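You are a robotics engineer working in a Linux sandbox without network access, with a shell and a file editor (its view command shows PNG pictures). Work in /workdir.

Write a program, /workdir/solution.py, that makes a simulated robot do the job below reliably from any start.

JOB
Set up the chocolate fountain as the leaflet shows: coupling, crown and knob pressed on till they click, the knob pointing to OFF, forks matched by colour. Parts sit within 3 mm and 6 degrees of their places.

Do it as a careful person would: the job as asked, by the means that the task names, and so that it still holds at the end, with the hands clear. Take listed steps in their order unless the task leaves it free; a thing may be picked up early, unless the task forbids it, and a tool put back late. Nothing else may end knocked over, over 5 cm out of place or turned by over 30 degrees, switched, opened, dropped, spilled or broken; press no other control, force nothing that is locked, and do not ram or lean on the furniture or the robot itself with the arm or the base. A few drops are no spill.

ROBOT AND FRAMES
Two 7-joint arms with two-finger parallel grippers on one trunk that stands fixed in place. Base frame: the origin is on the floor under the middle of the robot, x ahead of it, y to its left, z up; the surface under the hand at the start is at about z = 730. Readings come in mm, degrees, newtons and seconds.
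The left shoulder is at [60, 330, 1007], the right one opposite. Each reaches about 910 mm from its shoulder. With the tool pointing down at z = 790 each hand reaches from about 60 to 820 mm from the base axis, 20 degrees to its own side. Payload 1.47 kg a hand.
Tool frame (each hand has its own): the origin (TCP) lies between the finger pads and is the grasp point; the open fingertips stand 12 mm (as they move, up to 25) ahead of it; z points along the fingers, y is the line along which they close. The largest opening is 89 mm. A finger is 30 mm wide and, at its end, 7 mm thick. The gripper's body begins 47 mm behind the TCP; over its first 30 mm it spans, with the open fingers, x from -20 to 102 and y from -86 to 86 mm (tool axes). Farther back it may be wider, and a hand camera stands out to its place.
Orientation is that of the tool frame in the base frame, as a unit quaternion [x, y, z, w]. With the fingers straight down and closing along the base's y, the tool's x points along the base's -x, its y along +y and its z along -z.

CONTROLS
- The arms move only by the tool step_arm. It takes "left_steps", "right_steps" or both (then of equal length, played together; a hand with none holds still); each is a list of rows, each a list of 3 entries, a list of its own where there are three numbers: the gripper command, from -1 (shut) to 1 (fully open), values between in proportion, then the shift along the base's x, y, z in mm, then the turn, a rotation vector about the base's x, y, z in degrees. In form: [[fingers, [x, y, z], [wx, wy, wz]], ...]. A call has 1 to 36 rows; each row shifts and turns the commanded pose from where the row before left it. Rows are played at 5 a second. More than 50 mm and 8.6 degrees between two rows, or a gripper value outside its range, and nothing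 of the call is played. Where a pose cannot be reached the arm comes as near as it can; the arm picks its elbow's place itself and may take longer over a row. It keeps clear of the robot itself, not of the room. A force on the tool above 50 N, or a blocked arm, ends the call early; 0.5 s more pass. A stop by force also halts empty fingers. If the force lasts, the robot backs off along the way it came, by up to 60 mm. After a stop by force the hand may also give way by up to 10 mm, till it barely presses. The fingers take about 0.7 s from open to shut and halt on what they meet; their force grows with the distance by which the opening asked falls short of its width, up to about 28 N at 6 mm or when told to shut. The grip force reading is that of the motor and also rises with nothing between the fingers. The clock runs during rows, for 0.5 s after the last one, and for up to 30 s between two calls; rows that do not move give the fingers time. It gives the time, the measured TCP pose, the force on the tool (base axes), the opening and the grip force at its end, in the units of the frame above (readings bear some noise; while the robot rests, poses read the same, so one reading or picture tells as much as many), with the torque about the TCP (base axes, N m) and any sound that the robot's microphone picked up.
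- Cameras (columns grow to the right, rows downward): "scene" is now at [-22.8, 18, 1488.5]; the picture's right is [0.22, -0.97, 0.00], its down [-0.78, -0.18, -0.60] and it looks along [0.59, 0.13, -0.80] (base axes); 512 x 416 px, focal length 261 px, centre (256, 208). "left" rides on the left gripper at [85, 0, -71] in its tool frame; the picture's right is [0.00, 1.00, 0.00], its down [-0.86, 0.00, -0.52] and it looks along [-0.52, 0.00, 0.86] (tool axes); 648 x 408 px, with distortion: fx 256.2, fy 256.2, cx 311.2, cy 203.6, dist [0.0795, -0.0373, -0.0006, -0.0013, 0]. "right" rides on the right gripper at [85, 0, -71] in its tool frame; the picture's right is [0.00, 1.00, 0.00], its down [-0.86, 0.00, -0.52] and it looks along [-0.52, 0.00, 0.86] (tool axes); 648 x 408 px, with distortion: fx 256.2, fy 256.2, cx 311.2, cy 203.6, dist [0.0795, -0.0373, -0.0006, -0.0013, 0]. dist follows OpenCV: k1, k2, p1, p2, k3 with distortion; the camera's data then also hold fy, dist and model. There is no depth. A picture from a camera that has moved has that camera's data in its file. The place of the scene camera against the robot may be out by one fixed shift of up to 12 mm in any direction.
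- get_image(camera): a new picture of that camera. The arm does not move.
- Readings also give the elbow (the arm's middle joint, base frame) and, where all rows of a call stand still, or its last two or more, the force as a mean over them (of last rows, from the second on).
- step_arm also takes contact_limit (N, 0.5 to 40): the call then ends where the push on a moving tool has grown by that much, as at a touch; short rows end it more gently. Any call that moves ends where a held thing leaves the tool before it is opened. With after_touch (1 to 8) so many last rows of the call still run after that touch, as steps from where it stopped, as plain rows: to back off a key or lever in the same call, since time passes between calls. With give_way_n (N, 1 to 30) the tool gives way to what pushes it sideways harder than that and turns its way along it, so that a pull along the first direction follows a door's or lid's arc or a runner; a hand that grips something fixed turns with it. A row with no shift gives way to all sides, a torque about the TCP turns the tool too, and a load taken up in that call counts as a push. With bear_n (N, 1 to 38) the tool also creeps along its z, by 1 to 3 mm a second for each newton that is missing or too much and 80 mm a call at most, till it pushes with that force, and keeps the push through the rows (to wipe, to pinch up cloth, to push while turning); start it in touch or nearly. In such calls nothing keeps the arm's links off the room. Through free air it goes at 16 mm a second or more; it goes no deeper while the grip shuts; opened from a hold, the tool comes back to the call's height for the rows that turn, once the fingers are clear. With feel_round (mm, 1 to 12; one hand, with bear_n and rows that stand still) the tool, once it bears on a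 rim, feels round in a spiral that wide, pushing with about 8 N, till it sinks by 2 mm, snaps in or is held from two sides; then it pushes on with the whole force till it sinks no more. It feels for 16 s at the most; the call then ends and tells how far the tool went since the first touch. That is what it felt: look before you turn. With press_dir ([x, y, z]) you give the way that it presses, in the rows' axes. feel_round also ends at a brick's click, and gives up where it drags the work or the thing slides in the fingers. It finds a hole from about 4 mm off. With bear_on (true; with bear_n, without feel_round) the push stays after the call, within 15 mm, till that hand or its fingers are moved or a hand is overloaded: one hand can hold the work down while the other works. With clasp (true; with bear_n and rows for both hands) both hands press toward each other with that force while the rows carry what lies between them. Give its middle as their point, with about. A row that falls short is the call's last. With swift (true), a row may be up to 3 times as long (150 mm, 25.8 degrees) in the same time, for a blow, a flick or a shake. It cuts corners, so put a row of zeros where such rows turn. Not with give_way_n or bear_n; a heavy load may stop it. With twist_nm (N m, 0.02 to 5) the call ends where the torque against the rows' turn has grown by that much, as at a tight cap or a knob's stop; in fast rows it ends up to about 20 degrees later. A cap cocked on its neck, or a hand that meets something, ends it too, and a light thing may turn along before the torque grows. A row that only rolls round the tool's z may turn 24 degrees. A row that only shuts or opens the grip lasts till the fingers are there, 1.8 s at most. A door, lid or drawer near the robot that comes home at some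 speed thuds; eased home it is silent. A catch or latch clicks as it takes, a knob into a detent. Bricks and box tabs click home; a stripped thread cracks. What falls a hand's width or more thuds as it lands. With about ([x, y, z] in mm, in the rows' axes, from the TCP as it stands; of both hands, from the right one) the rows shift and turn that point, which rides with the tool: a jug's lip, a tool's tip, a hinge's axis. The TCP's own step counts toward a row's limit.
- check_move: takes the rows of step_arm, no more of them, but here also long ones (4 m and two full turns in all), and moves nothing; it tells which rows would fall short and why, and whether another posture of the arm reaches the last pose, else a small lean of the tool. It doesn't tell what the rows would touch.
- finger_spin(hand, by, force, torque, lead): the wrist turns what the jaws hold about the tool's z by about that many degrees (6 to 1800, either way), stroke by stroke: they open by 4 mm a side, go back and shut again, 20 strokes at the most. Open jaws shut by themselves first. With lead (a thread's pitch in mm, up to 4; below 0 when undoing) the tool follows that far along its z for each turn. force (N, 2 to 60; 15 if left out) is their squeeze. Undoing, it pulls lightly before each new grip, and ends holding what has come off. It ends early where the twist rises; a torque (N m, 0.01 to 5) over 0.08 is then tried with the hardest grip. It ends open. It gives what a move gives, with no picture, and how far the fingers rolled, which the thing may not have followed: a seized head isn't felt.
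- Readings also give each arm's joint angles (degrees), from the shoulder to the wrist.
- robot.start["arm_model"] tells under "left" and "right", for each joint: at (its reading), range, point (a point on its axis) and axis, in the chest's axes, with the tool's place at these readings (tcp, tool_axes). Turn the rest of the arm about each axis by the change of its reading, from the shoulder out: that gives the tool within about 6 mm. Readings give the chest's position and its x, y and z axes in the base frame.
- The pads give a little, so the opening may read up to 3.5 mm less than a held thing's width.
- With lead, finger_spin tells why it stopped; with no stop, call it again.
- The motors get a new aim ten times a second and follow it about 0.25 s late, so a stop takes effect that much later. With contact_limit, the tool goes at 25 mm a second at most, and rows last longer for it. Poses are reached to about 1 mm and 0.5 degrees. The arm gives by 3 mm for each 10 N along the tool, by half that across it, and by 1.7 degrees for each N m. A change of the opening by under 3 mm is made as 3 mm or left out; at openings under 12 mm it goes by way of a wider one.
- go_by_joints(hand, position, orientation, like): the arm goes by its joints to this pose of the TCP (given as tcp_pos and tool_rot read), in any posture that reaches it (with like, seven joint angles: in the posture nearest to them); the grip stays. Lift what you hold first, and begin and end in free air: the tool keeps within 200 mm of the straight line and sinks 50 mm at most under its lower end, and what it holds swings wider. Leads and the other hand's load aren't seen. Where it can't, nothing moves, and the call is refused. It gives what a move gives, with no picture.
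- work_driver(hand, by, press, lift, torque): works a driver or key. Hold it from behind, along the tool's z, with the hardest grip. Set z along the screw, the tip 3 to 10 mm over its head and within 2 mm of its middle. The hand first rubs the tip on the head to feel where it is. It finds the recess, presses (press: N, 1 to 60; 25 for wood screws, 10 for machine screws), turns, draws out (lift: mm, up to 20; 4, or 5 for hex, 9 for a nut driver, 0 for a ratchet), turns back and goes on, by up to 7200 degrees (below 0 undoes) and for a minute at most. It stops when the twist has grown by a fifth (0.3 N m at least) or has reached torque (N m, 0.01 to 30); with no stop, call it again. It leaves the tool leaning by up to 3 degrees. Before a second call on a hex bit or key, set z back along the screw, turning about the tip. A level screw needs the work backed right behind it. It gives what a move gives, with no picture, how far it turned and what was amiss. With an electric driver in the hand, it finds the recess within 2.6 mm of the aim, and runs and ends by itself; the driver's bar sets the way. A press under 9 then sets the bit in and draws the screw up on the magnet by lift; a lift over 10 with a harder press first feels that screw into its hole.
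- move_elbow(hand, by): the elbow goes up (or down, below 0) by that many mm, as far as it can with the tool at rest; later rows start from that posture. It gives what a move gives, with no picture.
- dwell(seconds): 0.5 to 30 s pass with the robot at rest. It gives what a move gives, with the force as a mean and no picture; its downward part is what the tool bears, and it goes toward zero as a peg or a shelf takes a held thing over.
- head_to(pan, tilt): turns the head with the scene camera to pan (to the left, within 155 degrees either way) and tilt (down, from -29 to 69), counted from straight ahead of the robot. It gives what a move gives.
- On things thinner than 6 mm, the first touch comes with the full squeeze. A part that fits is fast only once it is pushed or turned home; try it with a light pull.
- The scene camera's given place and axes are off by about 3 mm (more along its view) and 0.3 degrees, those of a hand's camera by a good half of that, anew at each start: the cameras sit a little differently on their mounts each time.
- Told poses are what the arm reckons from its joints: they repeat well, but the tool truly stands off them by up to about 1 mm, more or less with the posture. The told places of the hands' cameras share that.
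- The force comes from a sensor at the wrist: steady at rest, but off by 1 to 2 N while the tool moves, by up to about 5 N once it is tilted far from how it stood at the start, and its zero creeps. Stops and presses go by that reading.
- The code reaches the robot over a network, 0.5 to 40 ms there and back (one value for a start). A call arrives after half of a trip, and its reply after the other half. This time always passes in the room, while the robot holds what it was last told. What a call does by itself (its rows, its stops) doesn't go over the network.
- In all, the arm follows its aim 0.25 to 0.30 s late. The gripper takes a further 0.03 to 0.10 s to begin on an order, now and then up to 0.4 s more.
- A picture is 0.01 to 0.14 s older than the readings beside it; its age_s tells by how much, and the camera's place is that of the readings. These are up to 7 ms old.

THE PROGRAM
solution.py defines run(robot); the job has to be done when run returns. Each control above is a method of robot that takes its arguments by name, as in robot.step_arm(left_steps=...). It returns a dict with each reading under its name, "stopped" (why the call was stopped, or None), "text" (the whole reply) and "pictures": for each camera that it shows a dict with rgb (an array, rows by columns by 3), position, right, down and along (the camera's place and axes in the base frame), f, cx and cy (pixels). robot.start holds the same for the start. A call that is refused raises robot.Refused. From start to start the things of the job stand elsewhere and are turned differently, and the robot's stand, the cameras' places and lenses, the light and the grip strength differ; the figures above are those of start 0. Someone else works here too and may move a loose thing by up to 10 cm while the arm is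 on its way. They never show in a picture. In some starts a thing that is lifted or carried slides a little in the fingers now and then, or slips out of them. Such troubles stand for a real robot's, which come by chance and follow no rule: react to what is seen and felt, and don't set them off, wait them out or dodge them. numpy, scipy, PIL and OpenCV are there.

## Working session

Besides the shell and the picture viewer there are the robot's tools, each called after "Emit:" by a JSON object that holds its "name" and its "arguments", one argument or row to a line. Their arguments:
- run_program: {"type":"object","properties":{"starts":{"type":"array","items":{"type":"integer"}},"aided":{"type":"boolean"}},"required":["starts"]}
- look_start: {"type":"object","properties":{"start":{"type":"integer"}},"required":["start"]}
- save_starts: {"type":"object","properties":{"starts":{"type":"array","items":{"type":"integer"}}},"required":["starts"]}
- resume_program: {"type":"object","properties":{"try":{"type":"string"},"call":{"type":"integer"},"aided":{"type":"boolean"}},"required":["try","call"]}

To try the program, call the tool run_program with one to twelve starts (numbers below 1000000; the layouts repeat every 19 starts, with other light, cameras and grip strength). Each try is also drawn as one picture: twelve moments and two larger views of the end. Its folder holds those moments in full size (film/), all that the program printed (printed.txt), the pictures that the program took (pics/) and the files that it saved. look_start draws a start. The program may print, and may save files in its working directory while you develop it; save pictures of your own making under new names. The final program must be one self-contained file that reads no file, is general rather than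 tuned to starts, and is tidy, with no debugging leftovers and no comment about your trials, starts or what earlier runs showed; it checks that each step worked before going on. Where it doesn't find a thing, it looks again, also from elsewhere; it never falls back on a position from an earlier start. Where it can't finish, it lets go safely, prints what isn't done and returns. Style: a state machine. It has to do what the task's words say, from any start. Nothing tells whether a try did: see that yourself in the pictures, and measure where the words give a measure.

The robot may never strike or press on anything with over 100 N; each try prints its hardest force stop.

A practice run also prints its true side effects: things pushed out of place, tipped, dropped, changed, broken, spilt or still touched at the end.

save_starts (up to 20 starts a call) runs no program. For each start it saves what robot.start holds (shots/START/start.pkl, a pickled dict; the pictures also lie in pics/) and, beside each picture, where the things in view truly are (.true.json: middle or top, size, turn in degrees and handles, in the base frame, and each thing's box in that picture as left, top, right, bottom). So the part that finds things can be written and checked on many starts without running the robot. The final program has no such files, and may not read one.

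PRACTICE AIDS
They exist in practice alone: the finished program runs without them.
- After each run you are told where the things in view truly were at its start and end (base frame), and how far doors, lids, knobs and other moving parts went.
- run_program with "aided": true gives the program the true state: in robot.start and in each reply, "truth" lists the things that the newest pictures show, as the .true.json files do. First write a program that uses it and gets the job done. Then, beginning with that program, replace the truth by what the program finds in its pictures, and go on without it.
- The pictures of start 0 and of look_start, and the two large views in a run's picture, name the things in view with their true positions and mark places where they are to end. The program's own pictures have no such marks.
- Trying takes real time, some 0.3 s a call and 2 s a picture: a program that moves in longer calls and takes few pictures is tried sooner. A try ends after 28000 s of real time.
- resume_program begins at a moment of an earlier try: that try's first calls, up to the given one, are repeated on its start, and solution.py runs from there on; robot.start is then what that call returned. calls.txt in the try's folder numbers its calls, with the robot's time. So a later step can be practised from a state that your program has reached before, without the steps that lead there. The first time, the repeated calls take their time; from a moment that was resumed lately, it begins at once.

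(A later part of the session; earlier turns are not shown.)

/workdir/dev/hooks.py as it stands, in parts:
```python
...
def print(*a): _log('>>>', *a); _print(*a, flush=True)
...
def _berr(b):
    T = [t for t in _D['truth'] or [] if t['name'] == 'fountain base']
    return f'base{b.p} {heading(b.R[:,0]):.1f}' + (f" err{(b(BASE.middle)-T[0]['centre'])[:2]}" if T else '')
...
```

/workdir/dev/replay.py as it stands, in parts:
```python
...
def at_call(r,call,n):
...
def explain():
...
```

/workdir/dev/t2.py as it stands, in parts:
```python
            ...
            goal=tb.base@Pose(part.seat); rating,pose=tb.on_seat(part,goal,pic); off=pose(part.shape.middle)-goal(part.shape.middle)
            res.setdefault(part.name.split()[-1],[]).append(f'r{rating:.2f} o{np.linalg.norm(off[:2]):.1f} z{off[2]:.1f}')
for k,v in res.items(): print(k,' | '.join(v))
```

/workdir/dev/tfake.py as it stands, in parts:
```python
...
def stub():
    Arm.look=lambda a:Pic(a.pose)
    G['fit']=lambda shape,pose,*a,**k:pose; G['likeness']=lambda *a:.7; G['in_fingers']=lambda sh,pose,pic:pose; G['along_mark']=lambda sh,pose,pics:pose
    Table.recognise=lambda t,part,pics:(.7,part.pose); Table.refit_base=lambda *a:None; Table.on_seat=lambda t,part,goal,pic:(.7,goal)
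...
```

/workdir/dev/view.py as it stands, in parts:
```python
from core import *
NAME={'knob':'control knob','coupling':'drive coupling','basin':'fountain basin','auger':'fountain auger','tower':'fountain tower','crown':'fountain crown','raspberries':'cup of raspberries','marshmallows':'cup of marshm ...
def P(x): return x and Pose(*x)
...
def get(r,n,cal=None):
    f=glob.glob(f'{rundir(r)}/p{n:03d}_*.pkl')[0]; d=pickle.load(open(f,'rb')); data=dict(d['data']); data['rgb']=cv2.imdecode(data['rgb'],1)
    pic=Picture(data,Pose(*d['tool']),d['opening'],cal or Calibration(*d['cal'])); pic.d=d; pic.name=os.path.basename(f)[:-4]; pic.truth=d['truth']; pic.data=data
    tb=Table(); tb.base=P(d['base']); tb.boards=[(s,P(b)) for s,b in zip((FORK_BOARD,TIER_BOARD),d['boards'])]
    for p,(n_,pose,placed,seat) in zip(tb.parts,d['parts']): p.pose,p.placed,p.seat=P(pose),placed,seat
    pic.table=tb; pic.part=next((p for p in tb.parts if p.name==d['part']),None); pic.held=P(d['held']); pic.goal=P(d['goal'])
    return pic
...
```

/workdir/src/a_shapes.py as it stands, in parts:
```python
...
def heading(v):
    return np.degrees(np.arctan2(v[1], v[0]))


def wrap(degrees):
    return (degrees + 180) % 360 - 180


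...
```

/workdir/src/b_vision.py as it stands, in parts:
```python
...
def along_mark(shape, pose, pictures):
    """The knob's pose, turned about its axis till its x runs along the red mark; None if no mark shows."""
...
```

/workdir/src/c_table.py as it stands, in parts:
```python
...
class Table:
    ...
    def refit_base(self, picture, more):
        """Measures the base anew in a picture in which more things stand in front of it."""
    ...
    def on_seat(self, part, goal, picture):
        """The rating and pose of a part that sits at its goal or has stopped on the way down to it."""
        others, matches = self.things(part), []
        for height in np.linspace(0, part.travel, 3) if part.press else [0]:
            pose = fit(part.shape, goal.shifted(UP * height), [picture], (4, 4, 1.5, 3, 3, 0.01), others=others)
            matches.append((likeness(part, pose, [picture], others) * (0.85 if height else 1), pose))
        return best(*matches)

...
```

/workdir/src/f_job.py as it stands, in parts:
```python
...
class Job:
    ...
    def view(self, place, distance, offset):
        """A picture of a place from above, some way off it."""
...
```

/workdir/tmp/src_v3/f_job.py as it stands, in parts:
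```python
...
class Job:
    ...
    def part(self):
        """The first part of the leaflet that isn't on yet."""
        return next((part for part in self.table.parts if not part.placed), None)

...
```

```bash
cd /workdir/runs; grep -h -B7 "can't\|fell short" 015_*/log.txt | grep -v "^   aim\|recognise\|search" | cut -c1-250 | head -120; grep -c REFUSED 015_*/log.txt; grep -h REFUSED 015_*/log.txt | sort | uniq -c | cut -c1-300
```

```text
   #460 780s step l {'contact_limit': 4.0} p[665.5 338.5 903.1] F[-0.2 -0.1  0.3] o12.2 j[-19, 16, 16, 123, -28, 9, 27] ['stopped in row 8 (left hand): TOUCH']
   left 49.1
   left 49.1
   #464 791s step l {'contact_limit': 4.0} p[666.2 337.6 853.4] F[ 0.4 -0.5  0.6] o12.2 j[-13, 22, 9, 122, -34, 6, 32] ['stopped in row 36 (left hand): TOUCH']
   left -0.7
CHECK red fork [#466 p112 793s real 1793s]
>>> red fork: the left arm can't get there
--
   #304 528s step r {'contact_limit': 4.0} p[520.8 160.9 911.2] F[-0.4 -0.2 -0.3] o46.0 j[67, 34, -28, 90, 34, 46, -45] 
   #305 531s step r {'contact_limit': 4.0} p[521.2 161.4 898.7] F[-0.2 -0.5  0.6] o46.0 j[67, 34, -27, 90, 34, 45, -46] ['stopped in row 11 (right hand): TOUCH']
   left -0.3
CHECK middle tier [#307 p76 533s real 1329s]
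   on_seat 0.70 off[0.6 0.8 0.1] t0.4
   goal [519.7 158.5 868.2] t0.2 err[-0.3 -0.5  0.2] tt0 clicked False State.FIND [([855.0, 881.0], -95.0)]
FIND small tier [#309 p77 535s real 1333s]
>>> small tier: the left arm can't get there
FIND small tier [#314 p77 544s real 1342s]
>>> small tier: the left arm can't get there
--
   #397 682s step l {'contact_limit': 4.0} p[464.1 276.7 780.1] F[ 0.9  0.2 -0.7] o54.4 j[6, 6, 2, 150, 6, 14, -18] ['stopped in row 13 (left hand): TOUCH']
   left -0.1
CHECK raspberries [#399 p99 684s real 1560s]
   on_seat 0.76 off[-0.8 -0.1 -0.4] t0.8
   goal [467.  275.9 757.1] t0.2 err[-0.  -0.1 -2.9] tt0 clicked False State.FIND [([739.0, 782.0], -28.0)]
FIND marshmallows [#401 p100 686s real 1563s]
   #406 699s step r  p[230.4 287.4 869.5] F[-0.6 -1.3 -0.6] o88.8 j[41, 30, 36, 110, -60, 24, 57] ['right hand out of reach, approached as far as the arm can: row 23 (row 23: the arm would meet the other arm; short by 28.0 mm and 2.0 degrees)']
>>> marshmallows: the right arm can't get there
FIND marshmallows [#407 p100 701s real 1584s]
   [287.7 434.3 756.5] t25.9 err[ 2.7  0.3 -2.5] tt26 plan right c14.4 lean30 az105>116 short0.0
PICK marshmallows [#417 p104 730s real 1646s]
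>>> marshmallows: the right arm can't get there
FIND marshmallows [#420 p104 758s real 1676s]
>>> marshmallows: the right arm can't get there
FIND marshmallows [#423 p104 775s real 1705s]
   #426 802s step r  p[231.9 218.9 903.8] F[-0.3 -1.  -1.1] o88.8 j[39, 16, 42, 122, -76, 39, 106] ['right hand out of reach, approached as far as the arm can: row 20 (row 20: the arm would meet the other arm; short by 26.0 mm and 1.0 degrees)']
>>> marshmallows: the right arm can't get there
--
   [377.4 265.1 756.7] t79.9 err[-2.6 -0.9 -0.3] tt80
FIND marshmallows [#475 p116 942s real 1991s]
   [376.8 265.6 757.2] t80.2 err[-3.2 -0.4  0.2] tt80 plan left c7.2 lean70 az3>4 short0.0
PICK marshmallows [#486 p120 961s real 2021s]
>>> marshmallows: the left arm can't get there
--
CARRY marshmallows [#513 p125 1030s real 2108s]
SEAT marshmallows [#519 p127 1039s real 2127s]
   #521 1044s step r {'contact_limit': 4.0} p[435.   56.  782.5] F[-1.1 -1.6 -0.8] o54.8 j[60, 49, 13, 105, -87, 92, 154] ['stopped in row 13 (right hand): TOUCH']
   left -1.7
CHECK marshmallows [#523 p127 1046s real 2140s]
>>> marshmallows: the right arm can't get there
--
   [620.9 339.  741. ] t104.4 err[ 4.9 -5.  -2. ] tt97
FIND yellow fork [#487 p121 787s real 1765s]
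   [618.1 342.7 745.2] t101.8 err[ 2.1 -1.3  2.2] tt97 plan left c10.2 lean70 az-63>-45 short0.0
PICK yellow fork [#497 p125 800s real 1784s]
>>> yellow fork: the left arm can't get there
--
   left 0.7
   #54 110s step l {'contact_limit': 14} p[564.9 172.7 784.6] F[-0.2  0.4  1.4] o28.8 j[-46, 45, 60, 120, -36, 34, -48] ['stopped in row 7 (left hand): TOUCH']
   #55 112s step l {'contact_limit': 22} p[564.5 172.7 783.3] F[-0.1  0.1  1.1] o28.8 j[-46, 45, 59, 120, -36, 34, -48] ['heard: snap', 'stopped in row 11 (left hand): TOUCH']
CHECK knob [#57 p17 114s real 567s]
   on_seat 0.66 off[ 0.5 -0.5  0.7] t0.7
   goal [564.3 176.3 759.6] t0.0 err[0.3 0.3 0.6] tt0 clicked True State.FIND [([750.0, 768.0], -96.0)]
FIND coupling [#62 p18 124s real 579s]
>>> coupling: the left arm can't get there
--
   INJECTED DROP of middle tier at [656.3 166.3 932.1]
>>> middle tier: injected drop
CHECK middle tier [#276 p71 477s real 1217s]
   on_seat 0.61 off[0.4 0.2 0.3] t0.5
   goal [655.8 165.3 867.8] t0.1 err[-1.2  0.3 -0.2] tt0 clicked False State.FIND [([855.0, 881.0], -98.0)]
FIND small tier [#278 p72 478s real 1220s]
>>> small tier: the left arm can't get there
015_start10/log.txt:0
015_start11/log.txt:0
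015_start12/log.txt:1
015_start14/log.txt:0
015_start16/log.txt:1
015_start17/log.txt:0
015_start9/log.txt:0
      2    REFUSED go_by_joints it found no way there; nothing moved
```

```bash
cd /workdir; cat dev/replay.py dev/core.py; grep -c "go_b" runs/015_*/moves.txt runs/013_*/moves.txt; grep END runs/015_*/log.txt runs/013*/log.txt
```

```text
# puts the kinematic stand-in into a state of a real run
from tfake import *
import view
_h=open('/workdir/dev/hooks.py').read(); exec(_h[_h.index('def _snapshot'):_h.index('def _wrap')],G)
def at_call(r,call,n):
    "state from picture n, joints from moves.txt up to the call"
    d=view.rundir(r); k=int(d.split('start')[1])%19; rb=Fake(k); job=FJ(rb); job.rb=rb; pic=view.get(r,n); job.table=pic.table; job.log=[]; job.table.top[:]=layout(k).top
    for l in open(d+'/moves.txt'):
        m=re.match(r'\s*#(\d+) \d+s \w+ ([lr]).* j(\[[^]]*\])',l)
        if m and int(m[1])<=call: h='left' if m[2]=='l' else 'right'; rb.q[h]=np.array(eval(m[3]),float); job.arm=job.arms[h=='right']
    for a in job.arms: a.reply=rb.reply()
    job.begin(pic.part); job.held,job.goal=pic.held,pic.goal; job.true={p.name:p.pose for p in job.table.parts}
    return job,rb
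def snap(r,name):
    d=view.rundir(r); s=pickle.load(open(glob.glob(f'{d}/s{name:03d}_*.pkl')[-1] if isinstance(name,int) else f'{d}/{name}.pkl','rb')); k=int(d.split('start')[1])%19
    rb=Fake(k,pickle.load(open(d+'/first.pkl','rb'))); job=FJ(rb); job.rb=rb; job.log=[]; state=G['_restore'](job,s)
    for a,x in zip(job.arms,s['arms']): rb.q[a.side]=x[4]; rb.o[a.side]=x[5]
    for a in job.arms: a.reply=rb.reply()
    job.true={p.name:p.pose for p in job.table.parts}
    return job,rb,state
def explain():
    T=Arm.travel
    def travel(a,goal,things,extra,then,careful):
        route=a.route(a.pose,goal,things,extra); way,least=a.from_home([goal,*then],things,extra)
        print(' travel',a.side,a.pose.p,'>',goal.p,f'az{heading(goal.R[:,0]):.0f} tilt{180-goal.tilt:.0f} q',a.posture.round(),why(a.chain,a.posture,[*route,*then],things),'| home',f'{least:.1f}')
        if not np.isfinite(least):
            for q in a.home_postures[::12]: print('     ',q.round(),why(a.chain,q,way,things))
        return T(a,goal,things,extra,then,careful)
    Arm.travel=travel
# loads the source modules into one namespace, plus dev helpers
import os,pickle,sys,glob,json,time
_d=os.path.dirname(os.path.abspath(__file__))
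for _f in sorted(glob.glob(_d+'/../src/*.py')): exec(compile(open(_f).read(),_f,'exec'))
sys.path.insert(0,_d+'/../tmp'); from mont import mont
np.set_printoptions(suppress=True,precision=2,linewidth=170)
def load(f,cal=None):
    p=pickle.load(open(f,'rb')); h=p['cam']; r=p['read']
    pic=Picture(p,Pose(r[h+'_tcp_pos'],Rotation.from_quat(r[h+'_tool_rot']).as_matrix()),r[h+'_opening'],cal or Calibration())
    pic.truth=p.get('truth'); pic.name=f; pic.hand=h; pic.read=r
    return pic
def survey_dir(s): return f'{_d}/../runs/00{6 if s<12 else 7}_start{s}'
def overlay(pic,items,box=None,sc=3,others=(),label=None,gamma=.7):
    uvs=[pic.outline(s,p,others)[1] for s,p in items]; uv=np.vstack(uvs) if uvs else np.zeros((0,2))
    if box is None:
        c=pic.project(items[0][1](items[0][0].middle)); r=items[0][0].reach*256/np.linalg.norm(pic.eye-items[0][1].p)*1.25+6
        box=(c[0]-r,c[1]-r,c[0]+r,c[1]+r); sc=sc*100/r/2
    x0,y0,x1,y1=box
    M=np.array([[sc,0,-x0*sc],[0,sc,-y0*sc]],float)
    im=cv2.warpAffine(pic.rgb[:,:,::-1],M,(int(round((x1-x0)*sc)),int(round((y1-y0)*sc))),flags=cv2.INTER_CUBIC)
    im=np.ascontiguousarray((255*(np.clip(im,0,255)/255.)**gamma).astype(np.uint8))
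    for k,uv in enumerate(uvs):
      for u in uv: cv2.circle(im,(int((u[0]-x0)*sc*8),int((u[1]-y0)*sc*8)),7,[(255,0,255),(0,255,0),(255,255,0)][k%3],-1,cv2.LINE_AA,3)
    if label: cv2.putText(im,label,(3,14),0,.45,(0,255,255),1)
    return im
runs/015_start10/moves.txt:20
runs/015_start11/moves.txt:34
runs/015_start12/moves.txt:34
runs/015_start14/moves.txt:15
runs/015_start16/moves.txt:39
runs/015_start17/moves.txt:20
runs/015_start9/moves.txt:20
runs/013_start12/moves.txt:9
runs/013_start13/moves.txt:12
runs/013_start14/moves.txt:22
runs/013_start3/moves.txt:18
runs/013_start4/moves.txt:17
runs/013_start5/moves.txt:11
runs/013_start6/moves.txt:19
runs/013_start7/moves.txt:19
runs/015_start10/log.txt:>>> END robot 632s real 1471s calls 375 pics 108
runs/015_start11/log.txt:>>> END robot 1025s real 2137s calls 637 pics 191
runs/015_start12/log.txt:>>> END robot 1104s real 2182s calls 594 pics 155
runs/015_start14/log.txt:>>> END robot 837s real 1864s calls 493 pics 118
runs/015_start16/log.txt:>>> END robot 1293s real 2510s calls 668 pics 157
runs/015_start17/log.txt:>>> END robot 907s real 1963s calls 560 pics 139
runs/015_start9/log.txt:>>> END robot 914s real 1955s calls 536 pics 131
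runs/013_start12/log.txt:>>> END robot 590s real 1354s calls 224 pics 70
runs/013_start13/log.txt:>>> END robot 692s real 1454s calls 437 pics 103
runs/013_start14/log.txt:>>> END robot 716s real 1509s calls 370 pics 125
runs/013_start3/log.txt:>>> END robot 745s real 1534s calls 457 pics 105
runs/013_start4/log.txt:>>> END robot 797s real 1636s calls 471 pics 111
runs/013_start5/log.txt:>>> END robot 711s real 1459s calls 430 pics 102
runs/013_start6/log.txt:>>> END robot 860s real 1838s calls 520 pics 130
runs/013_start7/log.txt:>>> END robot 784s real 1616s calls 470 pics 109
```

```bash
cd /workdir; sed -n '/#30[5-9] /p;/#31[0-9] /p;/#32[0-2] /p' runs/015_start14/moves.txt | cut -c1-200; echo; sed -n '/#5[7-9] /p;/#6[0-9] /p;/#7[0-2] /p' runs/015_start9/moves.txt | cut -c1-200; cd dev; cat > t1.py <<'E'
from replay import *
stub(); explain()
job,rb=at_call('015_14',309,77)
a=job.arms[0]; print(a.home.p); print(a.home_postures.round()[np.argsort(a.home_postures[:,0])])
E
OMP_NUM_THREADS=1 python3 t1.py
```

```text
   #305 544s step r  p[655.9 141.5 979.4] F[0.5 0.  0. ] o88.5 j[-12, 71, 86, 84, -97, 50, 39] 
   #307 550s step r  p[ 343.9 -445.8 1054.7] F[-0.3  0.6  0. ] o88.5 j[-126, 98, 144, 151, -60, 95, 29] 
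   #308 552s go_b r  p[ 343.7 -445.1 1055.5] F[-0.1 -0.1  0.2] o88.5 j[-148, 82, 143, 153, -46, 74, 16] 
   #309 552s step l  p[ 344.2  445.3 1055.3] F[ 0.4 -0.7  0.5] o88.9 j[3, -66, -25, 156, -18, 57, -8] 
   #310 554s go_b l  p[ 343.1  445.7 1055.2] F[ 0.4 -0.4  0.4] o88.9 j[-20, -60, -9, 157, 7, 55, -29] 
   #311 557s step l  p[547.2 652.4 836.1] F[ 0.3 -0.5  0.4] o88.9 j[-14, 22, -15, 125, 52, 5, -48] 
   #313 558s step l  p[590.2 575.  837.2] F[ 0.4 -0.7  0.5] o88.9 j[5, 23, -24, 126, 44, 3, -29] 
   #315 561s step l  p[596.9 632.4 813.3] F[ 0.5 -0.8  0.7] o88.9 j[-22, 28, -5, 116, 51, 10, -59] 
   #318 563s step l  p[597.5 631.7 807.4] F[ 0.3 -0.5  0.3] o66.8 j[-21, 29, -6, 116, 50, 10, -58] 
   #319 564s step l {'contact_limit': 6} p[598.4 632.5 783.9] F[ 0.3 -0.7  0.6] o66.8 j[-26, 33, 0, 114, 55, 7, -64] 
   #320 566s step l  p[597.4 632.  784. ] F[ 0.5 -0.4  0.2] o54.9 j[-26, 32, 0, 114, 55, 6, -64] 
   #321 567s step l  p[597.4 632.2 812.2] F[ 0.6 -0.6 -0.4] o54.9 j[-22, 29, -5, 116, 50, 10, -59] 
   #322 568s step l  p[597.2 631.9 826.9] F[ 0.6 -0.5 -0.7] o54.9 j[-20, 27, -7, 116, 48, 12, -56] 

   #57 114s step l  p[564.8 173.  812.7] F[0.  0.1 0. ] o40.6 j[-49, 43, 64, 120, -32, 37, -49] 
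   #58 116s step l  p[564.4 172.8 842.9] F[-0.1  0.  -0.2] o89.0 j[-52, 40, 68, 120, -29, 40, -50] 
   #59 120s step l  p[ 343.2  445.  1055.3] F[ 0.1  0.1 -0.3] o89.0 j[-155, 78, 145, 154, -40, 69, 11] 
   #60 121s go_b l  p[ 343.4  445.3 1055.1] F[ 0.  -0.1  0. ] o89.0 j[-157, 77, 145, 154, -39, 67, 9] 
   #61 124s step l  p[516.6 143.1 829.7] F[-0.2  0.3 -0.1] o89.0 j[-133, -10, 151, 147, -26, -8, 30] 
   #63 128s step l  p[ 343.8  445.9 1055.7] F[ 0.   0.2 -0.3] o89.0 j[-149, 81, 144, 153, -45, 73, 15] 
   #64 129s go_b l  p[ 343.8  445.6 1055.3] F[-0.1  0.2 -0.6] o89.0 j[-148, 82, 143, 153, -46, 74, 16] 
   #65 132s step l  p[457.3  87.2 821.9] F[ 0.   0.2 -0.3] o89.0 j[-40, 19, 68, 140, -37, 22, 17] 
   #67 136s step l  p[ 344.   445.5 1055.8] F[ 0.   0.1 -0.3] o89.0 j[-150, 81, 144, 154, -45, 72, 15] 
   #68 137s go_b l  p[ 344.1  445.2 1055.4] F[ 0.   0.3 -0.1] o89.0 j[-149, 82, 144, 153, -46, 73, 16] 
   #69 138s step l  p[ 343.7  445.  1095.7] F[ 0.   0.2 -0.5] o89.0 j[-146, 79, 148, 147, -42, 77, 16] 
   #70 142s step l  p[477.1  83.  814.2] F[0.1 0.  0. ] o89.0 j[-57, 53, 74, 137, -70, 23, -3] 
   #72 144s step l  p[435.3  -6.6 815.5] F[0.1 0.  0.1] o89.0 j[-39, 46, 69, 135, -79, 17, 19] 
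[ 343.71  445.64 1055.36]
[[-169.   70.  150.  156.  -27.   60.   -0.]
 [-166.   35.  151.  129.  169.  -52.  169.]
 [-154.   79.  144.  154.  -42.   70.   12.]
 [-144. -102.   24.  147.   76.  143.  -94.]
 [-140.   88.  142.  152.  -52.   81.   22.]
 [-138.   48.  144.  132.  145.  -60. -162.]
 [-128.  -94.   29.  148.   72.  127.  -88.]
 [-126.   98.  144.  151.  -60.   94.   29.]
 [-124.   57.  142.  134.  133.  -69. -149.]
 [-118.  -49.   41.  137. -119.  -86.   86.]
 [-115.   64.  142.  136.  126.  -77. -140.]
 [-110.  108.  149.  149.  -66.  109.   36.]
 [-107.  -83.   31.  149.   65.  107.  -81.]
 [-103.   74.  143.  137.  118.  -88. -132.]
 [-102.  -40.   35.  135. -127.  -75.   95.]
 [ -98.  114.  155.  148.  -70.  121.   40.]
 [ -95.  -76.   30.  151.   60.   95.  -76.]
 [ -87.  -34.   27.  134. -134.  -68.  103.]
 [ -76.  -67.   24.  152.   51.   79.  -67.]
 [ -67.  -29.   15.  132. -143.  -61.  114.]
 [ -64.  -63.   19.  154.   44.   72.  -60.]
 [ -53.  -28.    7.  131. -150.  -58.  122.]
 [ -45.  -60.    8.  155.   30.   62.  -48.]
 [ -39.  -27.   -2.  130. -157.  -55.  130.]
 [ -32.  -59.   -0.  156.   19.   57.  -39.]
 [ -26.  -28.   -9.  129. -164.  -53.  138.]
 [ -21.  -60.   -8.  157.    8.   55.  -30.]
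 [  -7.  -63.  -18.  157.   -8.   55.  -17.]
 [   3.  -66.  -25.  156.  -18.   57.   -8.]
 [  11.  110. -167.  145.   80.  166. -101.]
 [  12.  -35.  -28.  129.  171.  -52.  168.]
 [  13.  -71.  -30.  155.  -29.   61.    1.]
 [  23.  -76.  -34.  154.  -38.   67.    9.]
 [  25.  106. -160.  146.   78.  153.  -97.]
 [  34.  -84.  -37.  153.  -48.   76.   18.]
 [  34.  -44.  -35.  131.  151.  -57. -170.]
 [  42.   99. -154.  147.   75.  137.  -92.]
 [  46.  -51.  -37.  132.  140.  -63. -157.]
 [  47.  -93.  -37.  151.  -56.   88.   25.]
 [  58.  -59.  -38.  134.  131.  -70. -147.]
 [  58.   52. -138.  138. -117.  -89.   84.]
 [  59. -102.  -35.  150.  -62.  100.   32.]
 [  68.   85. -149.  149.   67.  111.  -83.]
 [  71. -109.  -30.  149.  -67.  111.   36.]
 [  73.  -70.  -38.  137.  121.  -83. -135.]
 [  73.   42. -143.  136. -125.  -78.   92.]
 [  83.   77. -150.  150.   61.   97.  -77.]
 [  83.  -78.  -37.  138.  115.  -94. -128.]
 [  85. -115.  -24.  148.  -71.  123.   40.]
 [  87.   36. -150.  134. -131.  -71.  100.]
 [  95.   71. -153.  152.   55.   86.  -71.]
 [ 102.   32. -158.  133. -138.  -64.  108.]
 [ 114.   64. -160.  153.   45.   73.  -62.]
 [ 130.   60. -168.  155.   34.   64.  -52.]
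 [ 154.   28.  171.  129. -164.  -53.  138.]
 [ 157.   60.  173.  157.   10.   55.  -32.]
 [ 167.   61.  166.  157.   -1.   55.  -22.]]
```

```bash
cd /workdir/dev; cat view.py | head -40; cat > t1.py <<'E'
from core import *
import view
for d in sorted(glob.glob('../runs/01[235]_*')):
    for f in sorted(glob.glob(d+'/p*knob_check.pkl')):
        r=os.path.basename(d).replace('start',''); n=int(os.path.basename(f)[1:4]); pic=view.get(r,n); t=pic.table; part=t.parts[0]
        goal=t.base@pic.goal; part.pose=goal; t.refit_base(pic,[(part.shape,goal)]); goal=t.base@pic.goal
        rating,pose=t.on_seat(part,goal,pic); m=along_mark(part.shape,pose,[pic])
        T={x['name']:x for x in pic.truth}
        print(r,n,f'{rating:.2f}',m and round(wrap(heading(m.R[:,0])-heading(goal.R[:,0])),1),'true',T['control knob']['yaw']-T['fountain base']['yaw'], 'base',round(heading(t.base.R[:,0])-T['fountain base']['yaw']-90,1))
E
OMP_NUM_THREADS=1 timeout 550 python3 t1.py
```

```text
from core import *
NAME={'knob':'control knob','coupling':'drive coupling','basin':'fountain basin','auger':'fountain auger','tower':'fountain tower','crown':'fountain crown','raspberries':'cup of raspberries','marshmallows':'cup of marshmallows'}
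def P(x): return x and Pose(*x)
def rundir(r):
    return r if os.path.isdir(r) else sorted(glob.glob(f'/workdir/runs/{int(r.split("_")[0]):03d}_start{r.split("_")[1] if "_" in r else "*"}'))[0]
def get(r,n,cal=None):
    f=glob.glob(f'{rundir(r)}/p{n:03d}_*.pkl')[0]; d=pickle.load(open(f,'rb')); data=dict(d['data']); data['rgb']=cv2.imdecode(data['rgb'],1)
    pic=Picture(data,Pose(*d['tool']),d['opening'],cal or Calibration(*d['cal'])); pic.d=d; pic.name=os.path.basename(f)[:-4]; pic.truth=d['truth']; pic.data=data
    tb=Table(); tb.base=P(d['base']); tb.boards=[(s,P(b)) for s,b in zip((FORK_BOARD,TIER_BOARD),d['boards'])]
    for p,(n_,pose,placed,seat) in zip(tb.parts,d['parts']): p.pose,p.placed,p.seat=P(pose),placed,seat
    pic.table=tb; pic.part=next((p for p in tb.parts if p.name==d['part']),None); pic.held=P(d['held']); pic.goal=P(d['goal'])
    return pic
def true_for(pic,part,near=None):
    T=[t for t in pic.truth or [] if t['name']==NAME.get(part.name,'fondue fork' if 'fork' in part.name else part.name)]
    return min(T,key=lambda t:np.linalg.norm(np.array(t['centre'])-(near if near is not None else 0)),default=None)
if __name__=='__main__':
    # view.py run mode cols n n n ...   mode: f(ull) p(lain full) c(rop with overlay) r(aw crop)
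    r,mode,cols=sys.argv[1],sys.argv[2],int(sys.argv[3]); ims=[]
    for n in sys.argv[4:]:
        rr=r
        if ':' in n: rr,n=n.split(':')
        pic=get(rr,int(n)); part=pic.part; items=[]
        pose=pic.tool@pic.held if pic.held else part and part.pose
        if pose: items.append((part.shape,pose))
        if mode in 'fp':
            if pic.table.base: items.append((BASE,pic.table.base))
            ims.append(overlay(pic,items if mode=='f' else [],(0,0,648,408),1 if cols<3 else .7,label=pic.name))
        else:
            c=pic.project(pose(part.shape.middle)); rad=min(part.shape.reach*256/np.linalg.norm(pic.eye-pose(part.shape.middle))*1.3+14,200)
            ims.append(overlay(pic,items if mode=='c' else [],(c[0]-rad,c[1]-rad,c[0]+rad,c[1]+rad),160/rad,label=pic.name))
    mont(ims,'/workdir/tmp/a.png',cols,1)
012_12 18 0.59 1.9 true 1.0 base 0.5
012_3 18 0.61 -0.2 true 0.0 base 0.3
012_5 18 0.61 -0.3 true -1.0 base -0.3
012_6 18 0.64 0.2 true 0.0 base -0.3
012_7 18 0.67 0.6 true 1.0 base 0.3
012_8 18 0.69 0.2 true 0.0 base -0.2
013_12 24 0.64 -0.7 true 0.0 base 0.6
013_13 19 0.66 -1.0 true -1.0 base -0.1
013_14 18 0.63 0.6 true 0.0 base -0.2
013_3 18 0.66 0.1 true 0.0 base 0.3
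013_4 18 0.65 -0.9 true -1.0 base 0.0
013_5 18 0.67 -0.8 true -1.0 base -0.3
013_6 18 0.68 -0.4 true -1.0 base -0.3
013_7 18 0.71 0.9 true 1.0 base 0.5
015_10 25 0.69 1.2 true 1.0 base 0.3
015_11 20 0.70 -4.5 true -4.0 base 0.3
015_12 20 0.69 0.2 true 0.0 base 0.5
015_14 18 0.65 0.8 true 0.0 base -0.2
015_16 18 0.72 3.3 true 4.0 base 0.2
015_17 18 0.66 -0.3 true 0.0 base -0.1
015_9 18 0.66 -0.1 true 0.0 base -0.3
```

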